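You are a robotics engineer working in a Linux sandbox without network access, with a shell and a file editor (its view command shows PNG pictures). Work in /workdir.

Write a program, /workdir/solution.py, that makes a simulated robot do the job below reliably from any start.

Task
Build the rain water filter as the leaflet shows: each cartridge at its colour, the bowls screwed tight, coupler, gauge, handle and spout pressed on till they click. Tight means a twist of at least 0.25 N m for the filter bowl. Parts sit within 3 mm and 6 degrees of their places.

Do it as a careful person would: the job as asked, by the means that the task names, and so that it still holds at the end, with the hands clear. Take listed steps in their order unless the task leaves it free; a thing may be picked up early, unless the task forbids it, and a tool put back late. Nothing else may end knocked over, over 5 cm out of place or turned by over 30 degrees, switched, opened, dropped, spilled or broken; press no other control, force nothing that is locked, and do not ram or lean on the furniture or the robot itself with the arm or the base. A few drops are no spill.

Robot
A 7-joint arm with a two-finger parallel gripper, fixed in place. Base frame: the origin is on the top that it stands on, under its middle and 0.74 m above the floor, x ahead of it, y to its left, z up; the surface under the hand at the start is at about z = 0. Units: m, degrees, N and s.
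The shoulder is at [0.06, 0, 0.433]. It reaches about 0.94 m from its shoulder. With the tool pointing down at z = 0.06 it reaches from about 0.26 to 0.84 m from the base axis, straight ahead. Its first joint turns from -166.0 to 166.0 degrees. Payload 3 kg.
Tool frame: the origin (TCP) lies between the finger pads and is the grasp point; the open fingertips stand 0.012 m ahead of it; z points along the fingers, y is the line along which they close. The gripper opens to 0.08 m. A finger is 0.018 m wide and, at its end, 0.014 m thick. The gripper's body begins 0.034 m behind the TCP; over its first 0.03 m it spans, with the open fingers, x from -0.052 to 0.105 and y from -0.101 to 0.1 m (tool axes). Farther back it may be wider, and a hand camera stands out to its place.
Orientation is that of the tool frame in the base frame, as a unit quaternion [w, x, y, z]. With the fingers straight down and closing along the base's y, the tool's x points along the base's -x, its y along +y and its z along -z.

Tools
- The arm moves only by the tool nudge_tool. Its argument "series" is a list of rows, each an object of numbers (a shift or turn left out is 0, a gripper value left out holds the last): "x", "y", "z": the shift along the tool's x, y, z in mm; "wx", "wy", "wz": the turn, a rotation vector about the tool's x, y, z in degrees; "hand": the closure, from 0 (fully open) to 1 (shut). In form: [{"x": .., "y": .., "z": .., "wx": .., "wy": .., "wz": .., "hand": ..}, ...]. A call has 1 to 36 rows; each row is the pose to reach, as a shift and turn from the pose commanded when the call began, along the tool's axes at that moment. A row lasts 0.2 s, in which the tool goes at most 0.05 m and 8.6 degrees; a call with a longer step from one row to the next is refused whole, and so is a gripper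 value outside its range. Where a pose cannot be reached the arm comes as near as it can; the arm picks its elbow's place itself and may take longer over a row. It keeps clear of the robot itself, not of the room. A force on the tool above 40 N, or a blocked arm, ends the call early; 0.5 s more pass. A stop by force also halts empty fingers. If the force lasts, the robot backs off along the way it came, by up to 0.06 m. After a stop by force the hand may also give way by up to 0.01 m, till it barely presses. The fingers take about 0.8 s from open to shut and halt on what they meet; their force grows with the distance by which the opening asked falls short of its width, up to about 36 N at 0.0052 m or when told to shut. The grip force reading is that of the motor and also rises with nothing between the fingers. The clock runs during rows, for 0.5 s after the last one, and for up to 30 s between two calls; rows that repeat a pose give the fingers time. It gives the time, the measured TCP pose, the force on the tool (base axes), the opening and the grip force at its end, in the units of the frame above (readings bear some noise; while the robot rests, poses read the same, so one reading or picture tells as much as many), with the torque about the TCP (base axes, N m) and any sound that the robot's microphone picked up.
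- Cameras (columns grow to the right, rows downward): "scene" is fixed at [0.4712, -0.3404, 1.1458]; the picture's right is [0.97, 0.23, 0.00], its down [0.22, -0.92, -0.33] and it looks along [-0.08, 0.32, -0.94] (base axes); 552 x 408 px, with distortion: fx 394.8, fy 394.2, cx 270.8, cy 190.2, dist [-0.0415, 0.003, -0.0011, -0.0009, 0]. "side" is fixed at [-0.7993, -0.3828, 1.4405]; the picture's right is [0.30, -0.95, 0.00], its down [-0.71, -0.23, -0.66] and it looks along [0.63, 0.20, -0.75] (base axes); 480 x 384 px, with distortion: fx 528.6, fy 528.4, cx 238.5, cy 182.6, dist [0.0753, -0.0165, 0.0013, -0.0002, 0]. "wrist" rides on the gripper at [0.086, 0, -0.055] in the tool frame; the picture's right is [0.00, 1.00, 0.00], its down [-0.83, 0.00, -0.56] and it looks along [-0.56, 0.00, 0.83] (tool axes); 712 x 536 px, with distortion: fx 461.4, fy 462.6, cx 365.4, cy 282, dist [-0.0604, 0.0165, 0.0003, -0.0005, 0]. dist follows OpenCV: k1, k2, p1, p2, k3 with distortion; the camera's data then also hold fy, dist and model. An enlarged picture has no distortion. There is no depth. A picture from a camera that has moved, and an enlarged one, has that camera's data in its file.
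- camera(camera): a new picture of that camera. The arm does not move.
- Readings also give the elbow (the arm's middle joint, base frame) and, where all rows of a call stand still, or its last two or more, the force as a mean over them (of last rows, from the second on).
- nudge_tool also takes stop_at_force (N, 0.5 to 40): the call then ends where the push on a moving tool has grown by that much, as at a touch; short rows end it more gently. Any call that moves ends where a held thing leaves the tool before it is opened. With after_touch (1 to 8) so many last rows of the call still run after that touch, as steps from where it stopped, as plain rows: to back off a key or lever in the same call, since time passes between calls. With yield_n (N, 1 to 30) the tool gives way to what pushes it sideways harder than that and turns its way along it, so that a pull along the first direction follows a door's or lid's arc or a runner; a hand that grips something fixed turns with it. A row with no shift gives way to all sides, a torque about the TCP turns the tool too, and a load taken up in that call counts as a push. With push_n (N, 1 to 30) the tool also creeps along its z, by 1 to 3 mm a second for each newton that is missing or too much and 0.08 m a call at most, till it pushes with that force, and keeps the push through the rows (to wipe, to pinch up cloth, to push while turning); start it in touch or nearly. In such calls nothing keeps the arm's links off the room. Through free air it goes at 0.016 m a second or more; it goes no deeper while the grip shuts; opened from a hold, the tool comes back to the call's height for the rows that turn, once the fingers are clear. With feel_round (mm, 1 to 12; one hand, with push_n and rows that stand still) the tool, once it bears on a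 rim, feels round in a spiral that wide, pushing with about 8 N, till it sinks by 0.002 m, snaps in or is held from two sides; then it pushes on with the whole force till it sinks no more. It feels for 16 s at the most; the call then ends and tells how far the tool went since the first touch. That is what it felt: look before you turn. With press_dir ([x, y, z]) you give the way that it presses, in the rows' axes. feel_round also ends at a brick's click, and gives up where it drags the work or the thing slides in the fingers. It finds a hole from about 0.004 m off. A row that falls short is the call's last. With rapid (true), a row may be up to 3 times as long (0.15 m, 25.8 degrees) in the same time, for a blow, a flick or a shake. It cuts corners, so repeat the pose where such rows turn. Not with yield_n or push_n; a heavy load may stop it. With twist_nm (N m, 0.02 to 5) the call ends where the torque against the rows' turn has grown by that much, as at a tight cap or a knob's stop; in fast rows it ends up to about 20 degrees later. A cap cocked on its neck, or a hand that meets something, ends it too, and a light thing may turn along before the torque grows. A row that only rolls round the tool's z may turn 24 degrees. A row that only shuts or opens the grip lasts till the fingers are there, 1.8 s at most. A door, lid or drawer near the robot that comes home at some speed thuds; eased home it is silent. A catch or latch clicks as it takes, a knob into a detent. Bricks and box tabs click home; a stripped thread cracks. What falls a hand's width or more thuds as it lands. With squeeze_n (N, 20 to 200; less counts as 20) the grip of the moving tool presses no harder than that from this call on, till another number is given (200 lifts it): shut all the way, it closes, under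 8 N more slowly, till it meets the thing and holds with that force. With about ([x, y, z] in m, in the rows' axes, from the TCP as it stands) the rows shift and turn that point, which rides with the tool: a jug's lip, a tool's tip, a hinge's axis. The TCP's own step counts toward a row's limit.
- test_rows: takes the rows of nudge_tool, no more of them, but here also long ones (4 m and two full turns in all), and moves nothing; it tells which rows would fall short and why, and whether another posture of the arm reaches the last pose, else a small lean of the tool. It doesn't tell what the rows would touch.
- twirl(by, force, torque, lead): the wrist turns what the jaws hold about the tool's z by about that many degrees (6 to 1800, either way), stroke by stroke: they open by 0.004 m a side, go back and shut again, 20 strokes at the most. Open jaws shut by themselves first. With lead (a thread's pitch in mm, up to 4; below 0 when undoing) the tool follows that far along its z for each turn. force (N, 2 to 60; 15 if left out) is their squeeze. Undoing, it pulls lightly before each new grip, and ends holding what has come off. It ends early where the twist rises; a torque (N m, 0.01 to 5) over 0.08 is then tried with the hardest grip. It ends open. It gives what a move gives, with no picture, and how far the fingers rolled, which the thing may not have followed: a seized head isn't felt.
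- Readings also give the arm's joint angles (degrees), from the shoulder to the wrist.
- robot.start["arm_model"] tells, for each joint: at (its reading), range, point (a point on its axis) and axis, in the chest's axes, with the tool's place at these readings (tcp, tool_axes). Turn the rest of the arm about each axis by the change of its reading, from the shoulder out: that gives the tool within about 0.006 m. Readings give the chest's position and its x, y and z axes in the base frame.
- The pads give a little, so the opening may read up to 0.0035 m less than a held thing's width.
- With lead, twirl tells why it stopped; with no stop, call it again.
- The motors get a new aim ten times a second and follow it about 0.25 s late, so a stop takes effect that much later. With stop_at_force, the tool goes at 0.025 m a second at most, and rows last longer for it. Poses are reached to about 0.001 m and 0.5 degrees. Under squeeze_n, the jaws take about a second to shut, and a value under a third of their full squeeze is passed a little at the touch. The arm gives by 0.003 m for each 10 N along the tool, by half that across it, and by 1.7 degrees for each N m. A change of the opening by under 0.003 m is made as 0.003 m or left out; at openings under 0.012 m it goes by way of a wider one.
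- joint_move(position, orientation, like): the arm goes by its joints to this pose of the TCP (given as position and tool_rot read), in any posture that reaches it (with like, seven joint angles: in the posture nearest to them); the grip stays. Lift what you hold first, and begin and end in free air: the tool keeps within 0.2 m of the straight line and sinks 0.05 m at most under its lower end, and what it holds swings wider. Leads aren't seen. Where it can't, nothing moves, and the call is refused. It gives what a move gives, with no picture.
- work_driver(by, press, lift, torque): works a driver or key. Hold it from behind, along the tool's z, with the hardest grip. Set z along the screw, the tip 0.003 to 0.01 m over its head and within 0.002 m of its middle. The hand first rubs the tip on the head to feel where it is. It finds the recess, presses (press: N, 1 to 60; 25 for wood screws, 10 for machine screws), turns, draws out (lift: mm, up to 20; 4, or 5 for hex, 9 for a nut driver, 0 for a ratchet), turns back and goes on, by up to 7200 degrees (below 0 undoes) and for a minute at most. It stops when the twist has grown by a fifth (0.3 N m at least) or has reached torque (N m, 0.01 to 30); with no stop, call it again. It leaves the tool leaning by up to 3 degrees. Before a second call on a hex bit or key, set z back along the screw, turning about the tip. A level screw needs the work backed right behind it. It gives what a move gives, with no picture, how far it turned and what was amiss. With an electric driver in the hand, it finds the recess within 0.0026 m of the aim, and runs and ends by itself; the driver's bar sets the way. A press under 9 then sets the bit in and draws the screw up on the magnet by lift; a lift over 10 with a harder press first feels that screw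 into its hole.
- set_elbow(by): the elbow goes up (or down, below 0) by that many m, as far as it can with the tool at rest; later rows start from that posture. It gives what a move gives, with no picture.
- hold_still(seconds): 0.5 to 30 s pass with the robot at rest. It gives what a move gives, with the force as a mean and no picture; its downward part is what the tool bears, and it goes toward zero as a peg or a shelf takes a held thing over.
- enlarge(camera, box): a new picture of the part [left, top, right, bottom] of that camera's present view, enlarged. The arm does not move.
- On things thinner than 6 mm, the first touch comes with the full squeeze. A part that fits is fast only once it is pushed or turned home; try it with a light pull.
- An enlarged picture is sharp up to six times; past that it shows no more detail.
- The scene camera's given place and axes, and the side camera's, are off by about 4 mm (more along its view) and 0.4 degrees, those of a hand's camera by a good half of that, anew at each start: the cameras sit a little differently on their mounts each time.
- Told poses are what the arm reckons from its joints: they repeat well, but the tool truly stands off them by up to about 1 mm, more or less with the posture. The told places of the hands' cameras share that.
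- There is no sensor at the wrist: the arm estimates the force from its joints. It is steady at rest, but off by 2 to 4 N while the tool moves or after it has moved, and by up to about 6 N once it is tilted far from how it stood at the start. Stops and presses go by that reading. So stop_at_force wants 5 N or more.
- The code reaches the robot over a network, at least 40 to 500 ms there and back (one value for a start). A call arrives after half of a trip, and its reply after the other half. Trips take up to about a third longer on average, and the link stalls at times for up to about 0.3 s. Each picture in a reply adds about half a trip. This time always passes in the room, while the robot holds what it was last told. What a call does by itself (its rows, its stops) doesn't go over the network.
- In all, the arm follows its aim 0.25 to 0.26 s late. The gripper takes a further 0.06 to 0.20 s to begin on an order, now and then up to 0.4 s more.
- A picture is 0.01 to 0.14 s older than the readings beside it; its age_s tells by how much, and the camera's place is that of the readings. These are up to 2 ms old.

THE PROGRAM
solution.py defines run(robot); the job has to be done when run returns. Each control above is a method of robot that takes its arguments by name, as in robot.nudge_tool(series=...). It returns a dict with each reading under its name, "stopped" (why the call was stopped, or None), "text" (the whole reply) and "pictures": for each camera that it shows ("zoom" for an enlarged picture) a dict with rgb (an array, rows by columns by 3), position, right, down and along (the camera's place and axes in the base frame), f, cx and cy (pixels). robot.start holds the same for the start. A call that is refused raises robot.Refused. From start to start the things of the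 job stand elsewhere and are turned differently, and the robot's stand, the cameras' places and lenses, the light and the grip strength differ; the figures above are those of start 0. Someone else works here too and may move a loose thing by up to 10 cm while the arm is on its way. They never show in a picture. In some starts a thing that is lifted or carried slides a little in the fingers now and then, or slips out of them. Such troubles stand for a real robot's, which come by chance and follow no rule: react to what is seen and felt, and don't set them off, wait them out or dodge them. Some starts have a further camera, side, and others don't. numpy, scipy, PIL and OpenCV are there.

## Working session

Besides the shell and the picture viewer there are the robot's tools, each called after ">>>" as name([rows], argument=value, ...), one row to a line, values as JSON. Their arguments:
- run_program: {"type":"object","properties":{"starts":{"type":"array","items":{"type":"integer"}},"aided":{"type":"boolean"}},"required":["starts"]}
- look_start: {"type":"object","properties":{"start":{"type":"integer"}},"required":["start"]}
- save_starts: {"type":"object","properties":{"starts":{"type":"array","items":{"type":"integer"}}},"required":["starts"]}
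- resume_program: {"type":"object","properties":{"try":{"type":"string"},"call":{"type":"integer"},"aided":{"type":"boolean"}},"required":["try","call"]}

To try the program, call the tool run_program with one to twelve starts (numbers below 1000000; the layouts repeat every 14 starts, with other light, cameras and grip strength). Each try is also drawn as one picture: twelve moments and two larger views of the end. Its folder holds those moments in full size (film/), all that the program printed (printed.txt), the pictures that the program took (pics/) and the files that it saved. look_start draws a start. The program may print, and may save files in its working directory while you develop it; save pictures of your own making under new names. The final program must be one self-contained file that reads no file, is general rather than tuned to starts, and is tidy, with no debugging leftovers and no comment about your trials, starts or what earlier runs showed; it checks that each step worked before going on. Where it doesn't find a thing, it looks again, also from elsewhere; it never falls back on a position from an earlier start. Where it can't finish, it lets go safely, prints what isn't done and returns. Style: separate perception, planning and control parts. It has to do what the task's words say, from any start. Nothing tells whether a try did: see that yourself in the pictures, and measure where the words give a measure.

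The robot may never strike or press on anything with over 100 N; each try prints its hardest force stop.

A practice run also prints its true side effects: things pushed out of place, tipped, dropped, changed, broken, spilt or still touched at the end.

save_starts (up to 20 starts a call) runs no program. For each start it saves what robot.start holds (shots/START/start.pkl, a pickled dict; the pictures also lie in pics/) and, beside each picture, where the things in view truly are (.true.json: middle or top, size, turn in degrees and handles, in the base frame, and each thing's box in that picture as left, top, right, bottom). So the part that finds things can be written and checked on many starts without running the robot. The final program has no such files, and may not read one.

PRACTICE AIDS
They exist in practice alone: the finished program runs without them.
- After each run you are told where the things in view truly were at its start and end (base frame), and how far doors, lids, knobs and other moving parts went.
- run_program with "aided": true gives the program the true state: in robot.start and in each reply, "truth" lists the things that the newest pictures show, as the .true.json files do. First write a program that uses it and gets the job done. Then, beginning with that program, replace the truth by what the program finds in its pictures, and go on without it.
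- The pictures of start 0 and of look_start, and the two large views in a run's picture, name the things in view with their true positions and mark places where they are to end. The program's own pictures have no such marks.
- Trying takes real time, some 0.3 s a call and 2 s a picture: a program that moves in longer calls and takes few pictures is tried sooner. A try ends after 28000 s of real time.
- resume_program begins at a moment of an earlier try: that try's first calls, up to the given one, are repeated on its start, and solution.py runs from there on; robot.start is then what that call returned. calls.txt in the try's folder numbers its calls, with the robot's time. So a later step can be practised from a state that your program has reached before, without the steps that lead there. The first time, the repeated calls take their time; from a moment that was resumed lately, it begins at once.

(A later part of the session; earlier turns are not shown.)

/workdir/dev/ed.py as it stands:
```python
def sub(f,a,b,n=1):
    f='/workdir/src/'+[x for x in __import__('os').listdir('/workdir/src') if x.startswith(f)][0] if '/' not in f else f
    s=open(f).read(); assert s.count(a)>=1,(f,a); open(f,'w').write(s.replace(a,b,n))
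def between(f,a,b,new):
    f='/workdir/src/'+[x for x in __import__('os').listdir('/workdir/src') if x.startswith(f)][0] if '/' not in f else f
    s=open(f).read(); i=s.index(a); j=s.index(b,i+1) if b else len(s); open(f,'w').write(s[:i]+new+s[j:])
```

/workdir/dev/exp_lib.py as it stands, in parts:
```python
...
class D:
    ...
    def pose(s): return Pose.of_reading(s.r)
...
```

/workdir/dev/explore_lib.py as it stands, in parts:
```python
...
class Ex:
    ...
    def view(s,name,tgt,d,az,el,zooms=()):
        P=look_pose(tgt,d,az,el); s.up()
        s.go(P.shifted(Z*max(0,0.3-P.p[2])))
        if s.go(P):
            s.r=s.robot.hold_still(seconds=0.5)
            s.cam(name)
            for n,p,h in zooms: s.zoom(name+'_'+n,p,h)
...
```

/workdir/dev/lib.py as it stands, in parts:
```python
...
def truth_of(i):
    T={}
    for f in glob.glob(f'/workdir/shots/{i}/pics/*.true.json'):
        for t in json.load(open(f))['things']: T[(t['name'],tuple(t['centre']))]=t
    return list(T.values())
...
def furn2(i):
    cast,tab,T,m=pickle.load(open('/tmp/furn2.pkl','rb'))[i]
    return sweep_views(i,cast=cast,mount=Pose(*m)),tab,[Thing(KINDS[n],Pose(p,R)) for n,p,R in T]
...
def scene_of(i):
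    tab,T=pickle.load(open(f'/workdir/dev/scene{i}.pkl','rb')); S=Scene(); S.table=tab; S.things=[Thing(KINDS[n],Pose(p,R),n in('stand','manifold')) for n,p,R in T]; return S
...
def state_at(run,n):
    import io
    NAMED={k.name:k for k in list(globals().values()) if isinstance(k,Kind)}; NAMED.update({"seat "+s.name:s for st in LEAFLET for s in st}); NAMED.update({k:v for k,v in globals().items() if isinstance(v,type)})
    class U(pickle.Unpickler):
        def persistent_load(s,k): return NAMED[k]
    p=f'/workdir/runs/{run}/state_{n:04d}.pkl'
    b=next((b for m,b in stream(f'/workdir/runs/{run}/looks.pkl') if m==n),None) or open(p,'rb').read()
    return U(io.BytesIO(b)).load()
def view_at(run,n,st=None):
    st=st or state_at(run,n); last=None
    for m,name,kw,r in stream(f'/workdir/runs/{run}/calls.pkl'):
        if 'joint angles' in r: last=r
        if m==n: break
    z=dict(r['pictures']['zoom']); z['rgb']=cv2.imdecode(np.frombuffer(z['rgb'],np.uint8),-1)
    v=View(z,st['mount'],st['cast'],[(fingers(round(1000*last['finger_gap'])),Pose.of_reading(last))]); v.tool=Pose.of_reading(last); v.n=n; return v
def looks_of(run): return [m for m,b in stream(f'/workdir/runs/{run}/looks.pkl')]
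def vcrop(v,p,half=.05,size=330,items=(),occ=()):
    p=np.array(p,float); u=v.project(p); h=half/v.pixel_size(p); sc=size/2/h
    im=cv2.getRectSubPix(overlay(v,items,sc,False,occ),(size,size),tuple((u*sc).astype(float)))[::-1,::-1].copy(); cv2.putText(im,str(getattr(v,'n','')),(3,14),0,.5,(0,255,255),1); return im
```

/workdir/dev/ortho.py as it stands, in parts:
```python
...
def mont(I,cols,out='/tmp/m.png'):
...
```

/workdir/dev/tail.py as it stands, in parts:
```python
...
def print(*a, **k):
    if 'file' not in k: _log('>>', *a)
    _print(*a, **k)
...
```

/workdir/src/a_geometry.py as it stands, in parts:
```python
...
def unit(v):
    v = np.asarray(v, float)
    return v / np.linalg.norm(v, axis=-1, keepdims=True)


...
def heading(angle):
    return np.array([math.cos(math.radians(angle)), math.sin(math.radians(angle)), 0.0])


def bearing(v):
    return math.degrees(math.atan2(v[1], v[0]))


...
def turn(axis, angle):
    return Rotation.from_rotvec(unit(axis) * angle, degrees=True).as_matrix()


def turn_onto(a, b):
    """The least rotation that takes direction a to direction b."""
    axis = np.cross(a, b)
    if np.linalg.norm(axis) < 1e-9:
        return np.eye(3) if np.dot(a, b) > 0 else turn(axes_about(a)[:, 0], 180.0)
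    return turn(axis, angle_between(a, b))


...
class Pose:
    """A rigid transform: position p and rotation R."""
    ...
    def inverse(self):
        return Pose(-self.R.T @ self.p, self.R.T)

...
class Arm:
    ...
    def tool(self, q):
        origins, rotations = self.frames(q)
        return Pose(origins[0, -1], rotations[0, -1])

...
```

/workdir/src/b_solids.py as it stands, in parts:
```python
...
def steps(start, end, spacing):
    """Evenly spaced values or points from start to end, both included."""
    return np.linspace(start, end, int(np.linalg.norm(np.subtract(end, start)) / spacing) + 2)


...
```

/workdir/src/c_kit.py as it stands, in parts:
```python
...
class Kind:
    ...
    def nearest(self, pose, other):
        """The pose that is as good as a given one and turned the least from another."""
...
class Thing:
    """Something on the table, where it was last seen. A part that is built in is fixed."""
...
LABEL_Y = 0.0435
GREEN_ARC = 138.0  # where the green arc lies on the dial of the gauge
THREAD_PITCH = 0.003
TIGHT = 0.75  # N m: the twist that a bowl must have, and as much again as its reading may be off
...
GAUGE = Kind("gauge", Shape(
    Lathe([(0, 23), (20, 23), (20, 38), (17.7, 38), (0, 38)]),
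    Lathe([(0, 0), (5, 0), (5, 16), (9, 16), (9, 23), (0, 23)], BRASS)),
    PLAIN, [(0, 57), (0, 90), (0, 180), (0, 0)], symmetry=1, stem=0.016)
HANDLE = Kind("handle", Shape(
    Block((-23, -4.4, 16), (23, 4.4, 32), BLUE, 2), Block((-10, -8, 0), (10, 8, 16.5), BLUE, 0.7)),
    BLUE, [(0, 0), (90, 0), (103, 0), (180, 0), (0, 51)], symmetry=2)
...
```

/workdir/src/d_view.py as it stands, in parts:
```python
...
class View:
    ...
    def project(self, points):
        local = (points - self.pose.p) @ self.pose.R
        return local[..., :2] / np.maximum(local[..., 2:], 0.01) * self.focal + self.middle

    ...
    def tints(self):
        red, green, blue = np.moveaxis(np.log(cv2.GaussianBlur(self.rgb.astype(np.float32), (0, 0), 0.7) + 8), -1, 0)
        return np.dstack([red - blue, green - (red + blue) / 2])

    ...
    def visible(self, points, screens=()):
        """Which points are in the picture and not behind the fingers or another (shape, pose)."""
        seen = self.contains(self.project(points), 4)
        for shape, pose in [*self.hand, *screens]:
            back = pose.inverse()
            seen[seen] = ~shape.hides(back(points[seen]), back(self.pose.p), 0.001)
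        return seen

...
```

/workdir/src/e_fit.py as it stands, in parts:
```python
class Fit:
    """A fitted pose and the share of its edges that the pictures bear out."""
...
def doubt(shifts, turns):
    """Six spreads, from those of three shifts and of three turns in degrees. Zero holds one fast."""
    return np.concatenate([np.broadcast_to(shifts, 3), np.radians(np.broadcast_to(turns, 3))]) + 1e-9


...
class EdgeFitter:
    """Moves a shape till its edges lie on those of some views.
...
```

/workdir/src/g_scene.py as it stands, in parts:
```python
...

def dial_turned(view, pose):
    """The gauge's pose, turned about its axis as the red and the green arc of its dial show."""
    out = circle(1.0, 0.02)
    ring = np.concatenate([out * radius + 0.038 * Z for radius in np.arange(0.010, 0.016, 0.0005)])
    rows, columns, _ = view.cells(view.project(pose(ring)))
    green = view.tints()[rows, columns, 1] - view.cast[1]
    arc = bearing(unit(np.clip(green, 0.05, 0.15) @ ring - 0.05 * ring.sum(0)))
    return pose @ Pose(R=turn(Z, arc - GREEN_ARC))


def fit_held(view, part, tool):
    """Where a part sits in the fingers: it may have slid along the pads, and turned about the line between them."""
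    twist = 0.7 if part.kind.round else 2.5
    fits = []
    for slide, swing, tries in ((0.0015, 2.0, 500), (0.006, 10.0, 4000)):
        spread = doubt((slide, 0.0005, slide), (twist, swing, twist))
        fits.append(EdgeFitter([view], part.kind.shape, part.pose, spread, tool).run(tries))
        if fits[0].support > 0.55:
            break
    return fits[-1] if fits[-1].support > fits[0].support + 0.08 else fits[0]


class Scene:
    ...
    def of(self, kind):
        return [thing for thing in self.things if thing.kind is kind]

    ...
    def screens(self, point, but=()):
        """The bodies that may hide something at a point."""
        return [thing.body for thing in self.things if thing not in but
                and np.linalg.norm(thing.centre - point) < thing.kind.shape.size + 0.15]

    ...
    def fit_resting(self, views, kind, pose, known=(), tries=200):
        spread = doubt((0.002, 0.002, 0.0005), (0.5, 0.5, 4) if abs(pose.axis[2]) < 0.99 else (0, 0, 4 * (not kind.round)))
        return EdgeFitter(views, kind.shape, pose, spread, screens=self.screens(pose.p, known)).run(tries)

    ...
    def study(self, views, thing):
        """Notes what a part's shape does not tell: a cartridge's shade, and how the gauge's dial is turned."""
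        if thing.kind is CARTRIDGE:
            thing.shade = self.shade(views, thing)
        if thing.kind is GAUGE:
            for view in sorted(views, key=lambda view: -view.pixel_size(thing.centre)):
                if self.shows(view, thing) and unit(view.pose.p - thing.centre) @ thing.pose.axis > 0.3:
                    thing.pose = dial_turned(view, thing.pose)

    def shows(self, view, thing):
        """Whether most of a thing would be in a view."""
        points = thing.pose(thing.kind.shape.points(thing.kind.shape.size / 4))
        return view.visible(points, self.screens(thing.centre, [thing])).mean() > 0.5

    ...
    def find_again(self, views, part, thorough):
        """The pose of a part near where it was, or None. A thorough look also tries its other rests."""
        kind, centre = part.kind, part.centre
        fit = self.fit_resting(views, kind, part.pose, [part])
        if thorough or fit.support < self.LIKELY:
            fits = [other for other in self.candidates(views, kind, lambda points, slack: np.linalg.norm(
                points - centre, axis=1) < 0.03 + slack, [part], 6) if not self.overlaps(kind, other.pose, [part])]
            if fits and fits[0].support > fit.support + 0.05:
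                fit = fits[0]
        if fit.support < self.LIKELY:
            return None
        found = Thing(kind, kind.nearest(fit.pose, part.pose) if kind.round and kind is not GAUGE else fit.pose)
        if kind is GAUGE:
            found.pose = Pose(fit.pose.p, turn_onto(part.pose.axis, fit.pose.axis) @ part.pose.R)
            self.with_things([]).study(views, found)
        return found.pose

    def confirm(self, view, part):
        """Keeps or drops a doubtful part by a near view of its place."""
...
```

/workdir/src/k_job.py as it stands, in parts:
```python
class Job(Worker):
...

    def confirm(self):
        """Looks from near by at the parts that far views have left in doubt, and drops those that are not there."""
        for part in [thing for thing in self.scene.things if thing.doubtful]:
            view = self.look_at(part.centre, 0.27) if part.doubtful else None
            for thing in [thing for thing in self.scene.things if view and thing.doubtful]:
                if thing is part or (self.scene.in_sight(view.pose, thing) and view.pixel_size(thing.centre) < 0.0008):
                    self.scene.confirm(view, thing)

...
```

View /tmp/m.png

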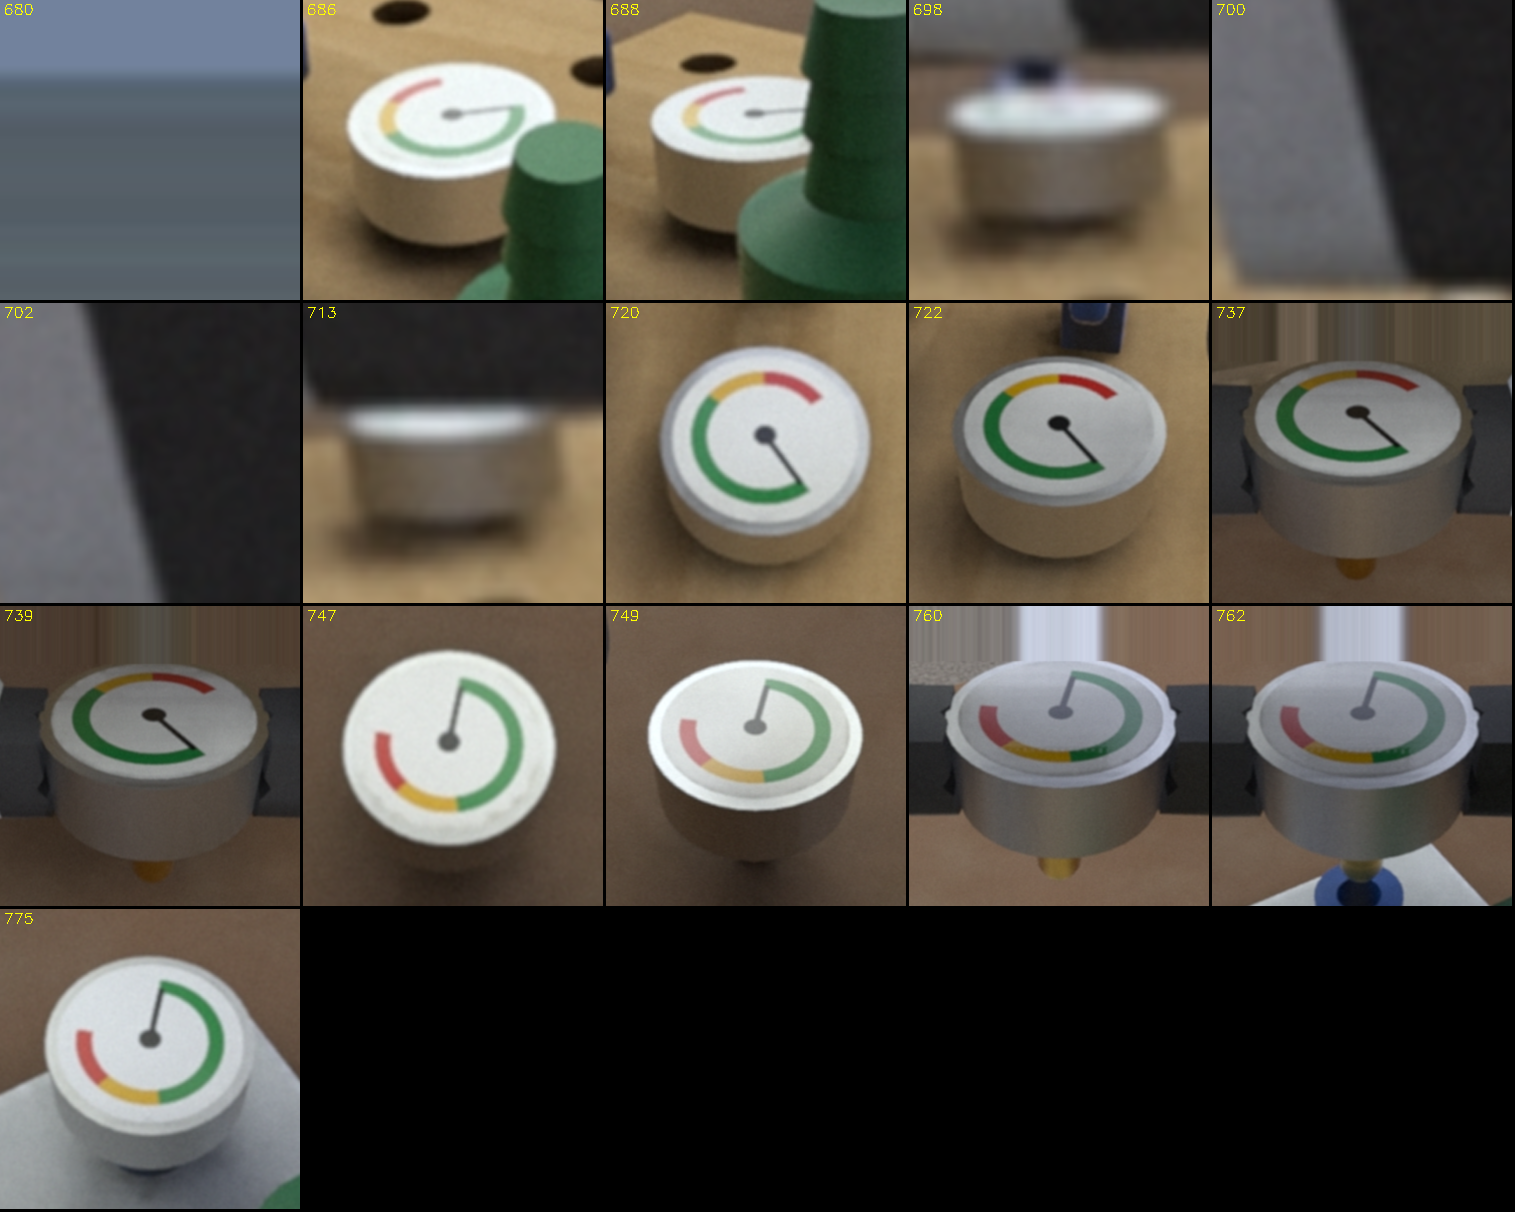

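```bash
cd /workdir && cat > /tmp/g2.py <<'E'
exec(open('/workdir/dev/lib.py').read())
for i in range(14):
    T=truth_of(i); print(i,[(t['name'][:5],t['yaw']) for t in T if 'gauge' in t['name'] or 'manifold' in t['name'] or 'spout' in t['name'] or 'block' in t['name']])
run='028_start5'
ims=[]
for n,yaw in ((720,-132),(722,-132),(775,-129)):
    st=state_at(run,n); v=view_at(run,n,st); g=st['scene'].of(GAUGE)[0]
    f=EdgeFitter([v],GAUGE.shape,g.pose,doubt((.002,.002,0.0003),0)).run(300); P=Pose(f.pose.p,turn(Z,yaw)); print(P.p,f.support)
    for h in (0.036,0.037,0.038):
        a=np.radians(np.arange(0,360,.5)); r=np.arange(0,0.021,0.0002)
        pts=np.dstack([r[:,None]*np.cos(a),r[:,None]*np.sin(a),h+0*r[:,None]*a])
        im=cv2.remap(v.rgb[...,::-1].copy(),v.project(P(pts)).astype(np.float32),None,cv2.INTER_LINEAR)
        for k in range(0,720,60): im[:8,k]=(0,0,255)
        for k in range(0,105,25): im[k,:12]=(0,0,255)
        ims.append(im)
mont(ims,1)
E
OMP_NUM_THREADS=1 python /tmp/g2.py
```

```text
0 [('press', -131.0)]
1 [('press', -90.0)]
2 [('press', -97.0)]
3 [('press', -111.0)]
4 [('press', -140.0)]
5 [('press', -132.0), ('swan ', -42.0)]
6 [('press', -144.0)]
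7 [('press', -111.0)]
8 [('press', -122.0)]
9 [('press', -100.0)]
10 [('press', -177.0)]
11 [('press', -111.0)]
12 [('press', -135.0)]
13 [('press', -89.0)]
[ 0.1192 -0.2463  0.0097] 0.7447654807228768
[ 0.1192 -0.2464  0.0093] 0.682225483388623
[0.4862 0.2206 0.0425] 0.7202110269351837
```

View /tmp/m.png

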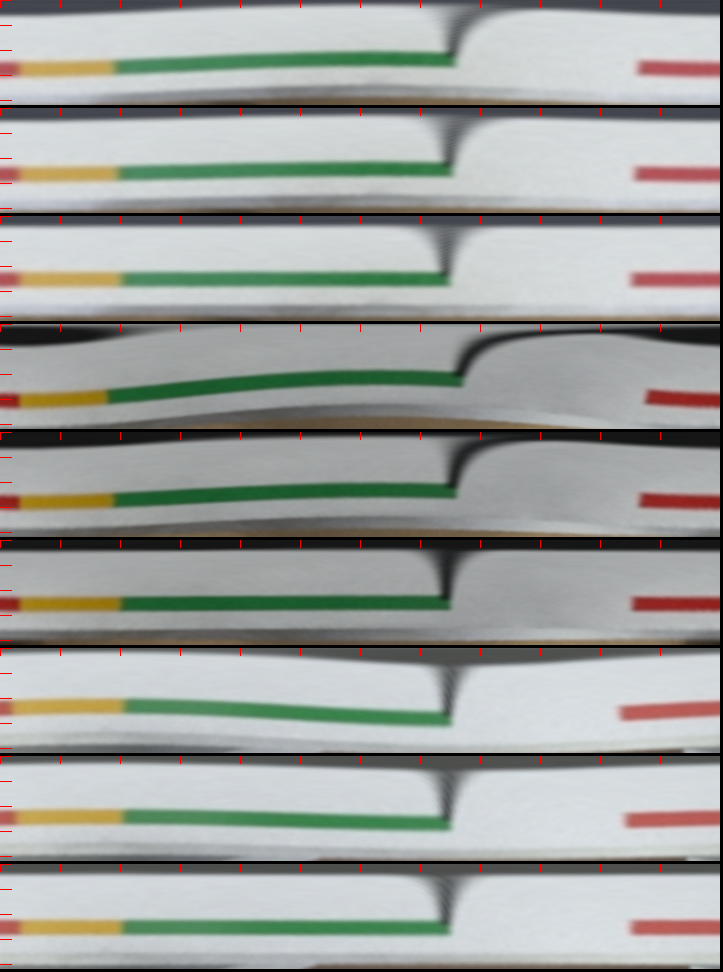

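```bash
cd /workdir && cat > /tmp/e.py <<'E'
exec(open('/workdir/dev/ed.py').read())
sub('c','GREEN_ARC = 138.0  # where the green arc lies on the dial of the gauge\n','''DIAL_HEIGHT, DIAL_RADIUS = 0.038, 0.0132
DIAL_ARCS = ((-45, 9, (0.8, -0.35)), (9, 61, (0.8, 0.25)), (61, 225, (-0.15, 0.35)))  # from, to, tint
''')
between('g','def dial_turned','def fit_held','''def dial_turned(view, pose, screens=()):
    """The gauge's pose, turned about its axis so that the coloured arcs of its dial lie as a view shows them."""
    def features(tints):
        slope = ndimage.gaussian_filter1d(tints, 4, axis=-2, order=1, mode="wrap")
        return np.concatenate([tints - tints.mean(-2, keepdims=True), 30 * slope], -1) * (1, 2, 1, 2)

    drawn = np.zeros((360, 2))
    for start, end, tint in DIAL_ARCS:
        drawn[np.arange(start, end)] = tint
    ring = np.array([DIAL_RADIUS * heading(angle + 0.5) + DIAL_HEIGHT * Z for angle in range(360)])
    shown = ndimage.minimum_filter1d(view.visible(pose(ring), screens), 15, mode="wrap")
    if shown.mean() < 0.5 or unit(view.pose.p - pose.p) @ pose.axis < 0.25:
        return pose
    shifts = np.array([(x, y, 0) for x, y in itertools.product(steps(-0.0015, 0.0015, 0.0005), repeat=2)])
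    pixels = view.project(pose(ring + shifts[:, None])).astype(np.float32)
    seen = features(cv2.remap(view.tints(), pixels, None, cv2.INTER_LINEAR)) * shown[:, None]
    turned = np.array([np.roll(features(drawn), angle, 0) * shown[:, None] for angle in range(360)])
    seen, turned = seen.reshape(len(shifts), -1), unit(turned.reshape(360, -1))
    likeness = unit(seen) @ turned.T
    merit = likeness * np.linalg.norm(seen, axis=1, keepdims=True)
    best = np.unravel_index(merit.argmax(), merit.shape)
    return pose @ Pose(R=turn(Z, best[1])) if likeness[best] > 0.55 else pose


''')
sub('g','''                if self.shows(view, thing) and unit(view.pose.p - thing.centre) @ thing.pose.axis > 0.3:
                    thing.pose = dial_turned(view, thing.pose)
''','''                thing.pose = dial_turned(view, thing.pose, self.screens(thing.centre, [thing]))
''')
between('g','''        found = Thing(kind, kind.nearest(fit.pose, part.pose) if''','    def confirm','''        if kind is GAUGE:
            pose = Pose(fit.pose.p, turn_onto(part.pose.axis, fit.pose.axis) @ part.pose.R)
            return dial_turned(views[-1], pose, self.screens(centre, [part]))
        return kind.nearest(fit.pose, part.pose) if kind.round else fit.pose

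''')
sub('g','''    return fits[-1] if fits[-1].support > fits[0].support + 0.08 else fits[0]
''','''    fit = fits[-1] if fits[-1].support > fits[0].support + 0.08 else fits[0]
    return Fit(dial_turned(view, fit.pose), fit.support) if part.kind is GAUGE else fit
''')
E
python /tmp/e.py; sed -n 1,220p src/a_geometry.py | grep -n "^def \|^class \|^import\|^from\|    def "; cat > /tmp/g3.py <<'E'
exec(open('/workdir/dev/lib.py').read())
run='028_start5'
L=[n for n in looks_of(run) if 680<=n<=775]
for n in L:
    st=state_at(run,n); v=view_at(run,n,st); S=st['scene']; g=S.of(GAUGE)[0]
    P=g.pose
    if st['held'] is g: P=v.tool@st['grasp'].pose.inverse()
    t=time.time();P2=dial_turned(v,P,S.screens(P.p,[g]))
    print(n,st['held'] is g,P.p,round(bearing(P.R[:,0]),1),'dial',round(bearing(P2.R[:,0]),1),P2 is P,round(time.time()-t,2))
for i in range(13):
    S=scene_of(i); g=S.of(GAUGE)[0]; V,_,_=furn2(i); out=[]
    for v in V:
        P=Pose(g.pose.p); P2=dial_turned(v,P,S.screens(P.p,[g]))
        if P2 is not P: out.append(round(bearing(P2.R[:,0])))
    print(i,out,[t['yaw'] for t in truth_of(i) if 'gauge' in t['name']])
E
OMP_NUM_THREADS=1 python /tmp/g3.py
```

```text
6:import collections
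7:import contextlib
8:import copy
9:import functools
10:import itertools
11:import math
13:import cv2
14:import numpy as np
15:from scipy import ndimage
16:from scipy.sparse import coo_matrix
17:from scipy.sparse.csgraph import dijkstra
18:from scipy.spatial.transform import Rotation
27:def unit(v):
32:def wrap(angle):
36:def heading(angle):
40:def bearing(v):
44:def angle_between(a, b):
48:def turn(axis, angle):
52:def turn_onto(a, b):
60:def axes_about(z, x=None):
69:def rotation_vector(matrix):
73:class Pose:
76:    def __init__(self, p=(0.0, 0.0, 0.0), R=None):
80:    def __matmul__(self, other):
83:    def __call__(self, points):
87:    def axis(self):
90:    def inverse(self):
93:    def shifted(self, by):
96:    def ahead(self, by):
99:    def turned(self, rotation, about):
102:    def towards(self, other, share):
107:    def line_to(self, other, length, angle):
113:    def gap_to(self, other):
118:    def quaternion(self):
123:    def of_reading(reading):
128:class Arm:
137:    def __init__(self, start):
142:    def _link_turn(self, index, radians):
149:    def frames(self, q):
165:    def tool(self, q):
169:    def margin(self, q):
173:    def postures(self, pose, step=2.0):
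203:    def follow(self, q, pose):
680 False [ 0.1205 -0.2476  0.0096] -137.6 dial -137.6 True 0.0
686 False [ 0.1205 -0.2476  0.0096] -137.6 dial -130.6 False 0.04
688 False [ 0.1205 -0.2476  0.0096] -137.6 dial -129.6 False 0.03
698 False [ 0.1205 -0.2476  0.0096] -137.6 dial -137.6 True 0.0
700 False [ 0.1205 -0.2476  0.0096] -137.6 dial -137.6 True 0.0
702 False [ 0.1205 -0.2476  0.0096] -137.6 dial -137.6 True 0.0
713 False [ 0.1205 -0.2476  0.0096] -137.6 dial -137.6 True 0.0
720 False [ 0.1205 -0.2476  0.0096] -137.6 dial -132.6 False 0.03
722 False [ 0.1192 -0.2463  0.0098] -137.6 dial -131.6 False 0.03
737 True [ 0.2295 -0.4702  0.1289] -80.1 dial -73.1 False 0.03
739 True [ 0.2307 -0.4697  0.0153] -79.8 dial -73.8 False 0.03
747 False [ 0.23 -0.47  0.  ] -80.0 dial -73.0 False 0.03
749 False [ 0.2312 -0.4711  0.001 ] -80.0 dial -73.0 False 0.03
760 True [0.4863 0.2208 0.1287] -134.9 dial -127.9 False 0.03
762 True [0.4863 0.2219 0.0651] -134.9 dial -127.9 False 0.03
775 False [0.486  0.2214 0.042 ] -134.9 dial -127.9 False 0.03
0 [-131, -133, -134] [-131.0]
1 [-81, -86] [-90.0]
2 [-96, -96, -96] [-97.0]
3 [-114, -114, -114] [-111.0]
4 [-139, -138, -137] [-140.0]
5 [-130, -131, -131] [-132.0]
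6 [-143, -144, -143] [-144.0]
7 [-114, -115, -115] [-111.0]
8 [-109, -120, -122] [-122.0]
9 [-102, -104, -103] [-100.0]
10 [-176, -177, -176] [-177.0]
11 [-109, -110, -111, -110] [-111.0]
12 [-138, -135, -134] [-135.0]
```

```bash
cd /workdir && sed -n '/^ *844 /,$p' runs/028_start5/log.txt | cut -c1-170; cat > /tmp/g4.py <<'E'
exec(open('/workdir/dev/lib.py').read())
run='028_start5'
L=[n for n in looks_of(run) if 844<n]
print(L)
ims=[]
for n in L:
    st=state_at(run,n); v=view_at(run,n,st); S=st['scene']; g=S.of(HANDLE)[0]
    P=g.pose
    if st['held'] is g: P=fit_held(v,g,v.tool).pose
    elif not g.fixed: P=S.fit_resting([v],HANDLE,P,[g]).pose
    print(n,P.p)
    ims.append(vcrop(v,P(0.018*Z),half=.032,size=380,items=[(HANDLE.shape,P)]))
mont(ims,4)
print([t for t in truth_of(5) if 'handle' in t['name']])
E
sed -n 1,15p dev/ortho.py | cut -c1-220; OMP_NUM_THREADS=1 python /tmp/g4.py
```

```text
 844  480 find_again spout [ 166.9 -103.6   13.4] d [-1.3  0.  -0.4] tilt 93
 844  480 study spout [196. -26.   9.] doubt False shade 0.00
 844  480 >> spout: the hand cannot get at it
 844  480 ===== spout
 844  480 >> spout: the hand cannot get at it
 844  480 ===== spout
 844  480 >> spout: the hand cannot get at it
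 844  480 ===== handle
 850  486 enter cost 0.6 tilt 30 w 9 pitch 30 p [  78. -292.   56.] q [-103.    7.    9.  158.   26.   42. -165.]
 851  487 find_again handle [  78.9 -291.9   23. ] d [ 1.4  0.  -1.3] tilt 0
 853  489 find_again handle [  79.1 -291.2   23.2] d [0.2 0.7 0.2] tilt 0
 855  491 shut gap 14.6 force 42.9
 856  492 >> handle: the fingers closed to 15 mm
 857  494 ===== handle
 860  496 enter cost 0.8 tilt 30 w 9 pitch 30 p [  79. -291.   55.] q [-145.   11.   49.  159.   15.   40. -157.]
 861  497 find_again handle [  78.6 -292.5   22.5] d [-0.5 -1.3 -0.7] tilt 0
 863  499 find_again handle [  79.5 -291.4   23.1] d [0.9 1.1 0.6] tilt 0
 865  501 shut gap 14.6 force 43.4
 866  502 >> handle: the fingers closed to 15 mm
 867  504 ===== handle
 871  507 enter cost 0.9 tilt 45 w 46 pitch 45 p [  83. -294.   52.] q [-62.  15. -11. 148. -23.  58. -13.]
 872  508 find_again handle [  78.3 -292.8   22.7] d [-1.2 -1.4 -0.5] tilt 0
 874  511 find_again handle [  78.4 -293.    21.2] d [ 0.1 -0.2 -1.4] tilt 0
 876  514 shut gap 45.2 force 42.4
 881  520 enter cost 2.1 tilt 45 w 46 pitch 45 p [284. -69.  81.] q [-36.  11.  10. 156.  14.  57.   7.]
 882  521 fit_held handle 0.78 d [ 0.6  1.2 -1.2] [-1.5  0.9 -1.7]
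 882  521 correction manifold [ 0.05  0.12 -0.35] [ 0.07 -0.08 -0.05]
 884  525 fit_held handle 0.74 d [ 0.7 -0.3  0.7] [ 0.6 -0.   0.3]
 884  525 correction manifold [-0.13  0.24 -0.39] [ 0.16 -0.17 -0.07]
 886  529 nudge_tool STOP stopped in row 24: the force on the tool changed by as much as was ask None F [-2.2, -0.4, 0.1] p [0.2843, -0.0692, 0.0791]
 888  531 nudge_tool STOP None snap F [-2.5, -0.1, 9.3] p [0.2841, -0.069, 0.0775]
 888  531 press limit 30.0 load [-1.   1.8 11.7] over floor 3.8
 893  536 correction manifold [-0.1   0.09 -0.4 ] [ 0.07 -0.07 -0.01]
 893  536 height_at handle -4.2
 893  536 ===== spout
 893  536 >> spout: the hand cannot get at it
 893  536 ===== spout
 893  536 >> spout: the hand cannot get at it
 893  536 ===== spout
 893  537 >> spout: the hand cannot get at it
 893  537 ===== spout
 893  537 >> spout: the hand cannot get at it
 893  537 ===== withdrawing
 893  537 >> Not done: spout
 893  537 end
def ortho(view,pose,ext,res,grid=10):
    """picture of the plane z=0 of pose; ext=(x0,x1,y0,y1) mm; x right, y up"""
    xs=np.arange(ext[0],ext[1],res); ys=np.arange(ext[3],ext[2],-res)
    gx,gy=np.meshgrid(xs,ys); P=pose(np.stack([gx,gy,0*gx],-1).reshape(-1,3)/1000)
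    uv=view.project(P).reshape(gx.shape+(2,)).astype(np.float32)
    im=cv2.remap(view.rgb,uv[...,0],uv[...,1],cv2.INTER_LINEAR)[:,:,::-1].astype(np.uint8).copy()
    ov=im.copy()
    for x in range(int(np.ceil(ext[0]/grid))*grid,int(ext[1]),grid):
        u=int(round((x-ext[0])/res)); cv2.line(ov,(u,0),(u,len(ys)),(0,255,255),1); cv2.putText(im,str(x),(u+1,len(ys)-3),0,0.35,(0,255,255),1); cv2.putText(ov,str(x),(u+1,len(ys)-3),0,0.35,(0,255,255),1)
    for y in range(int(np.ceil(ext[2]/grid))*grid,int(ext[3]),grid):
        v=int(round((ext[3]-y)/res)); cv2.line(ov,(0,v),(len(xs),v),(0,255,255),1); cv2.putText(im,str(y),(1,v-2),0,0.35,(0,255,255),1); cv2.putText(ov,str(y),(1,v-2),0,0.35,(0,255,255),1)
    return cv2.addWeighted(im,0.7,ov,0.3,0)
def side(view,xy,ext,res,grid=5):
    p=np.array([xy[0],xy[1],0.]); n=view.pose.p-p; n[2]=0; n=unit(n)
    return ortho(view,Pose(p,np.column_stack([np.cross(Z,n),Z,n])),ext,res,grid)
[851, 853, 861, 863, 872, 874, 882, 884, 893]
851 [ 0.0789 -0.2919  0.023 ]
853 [ 0.0791 -0.2912  0.0232]
861 [ 0.0786 -0.2925  0.0225]
863 [ 0.0795 -0.2914  0.0231]
872 [ 0.0783 -0.2928  0.0227]
874 [ 0.0784 -0.293   0.0212]
882 [ 0.2819 -0.065   0.1367]
884 [ 0.2809 -0.0662  0.0719]
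893 [ 0.2813 -0.066   0.052 ]
[{'name': 'tap handle', 'centre': [0.077, -0.293, 0.041], 'size': [0.046, 0.016, 0.032], 'yaw': -132.0, 'tilt': 0, 'foot_top_z': [0.025, 0.057], 'box': [192, 91, 200, 102]}]
```

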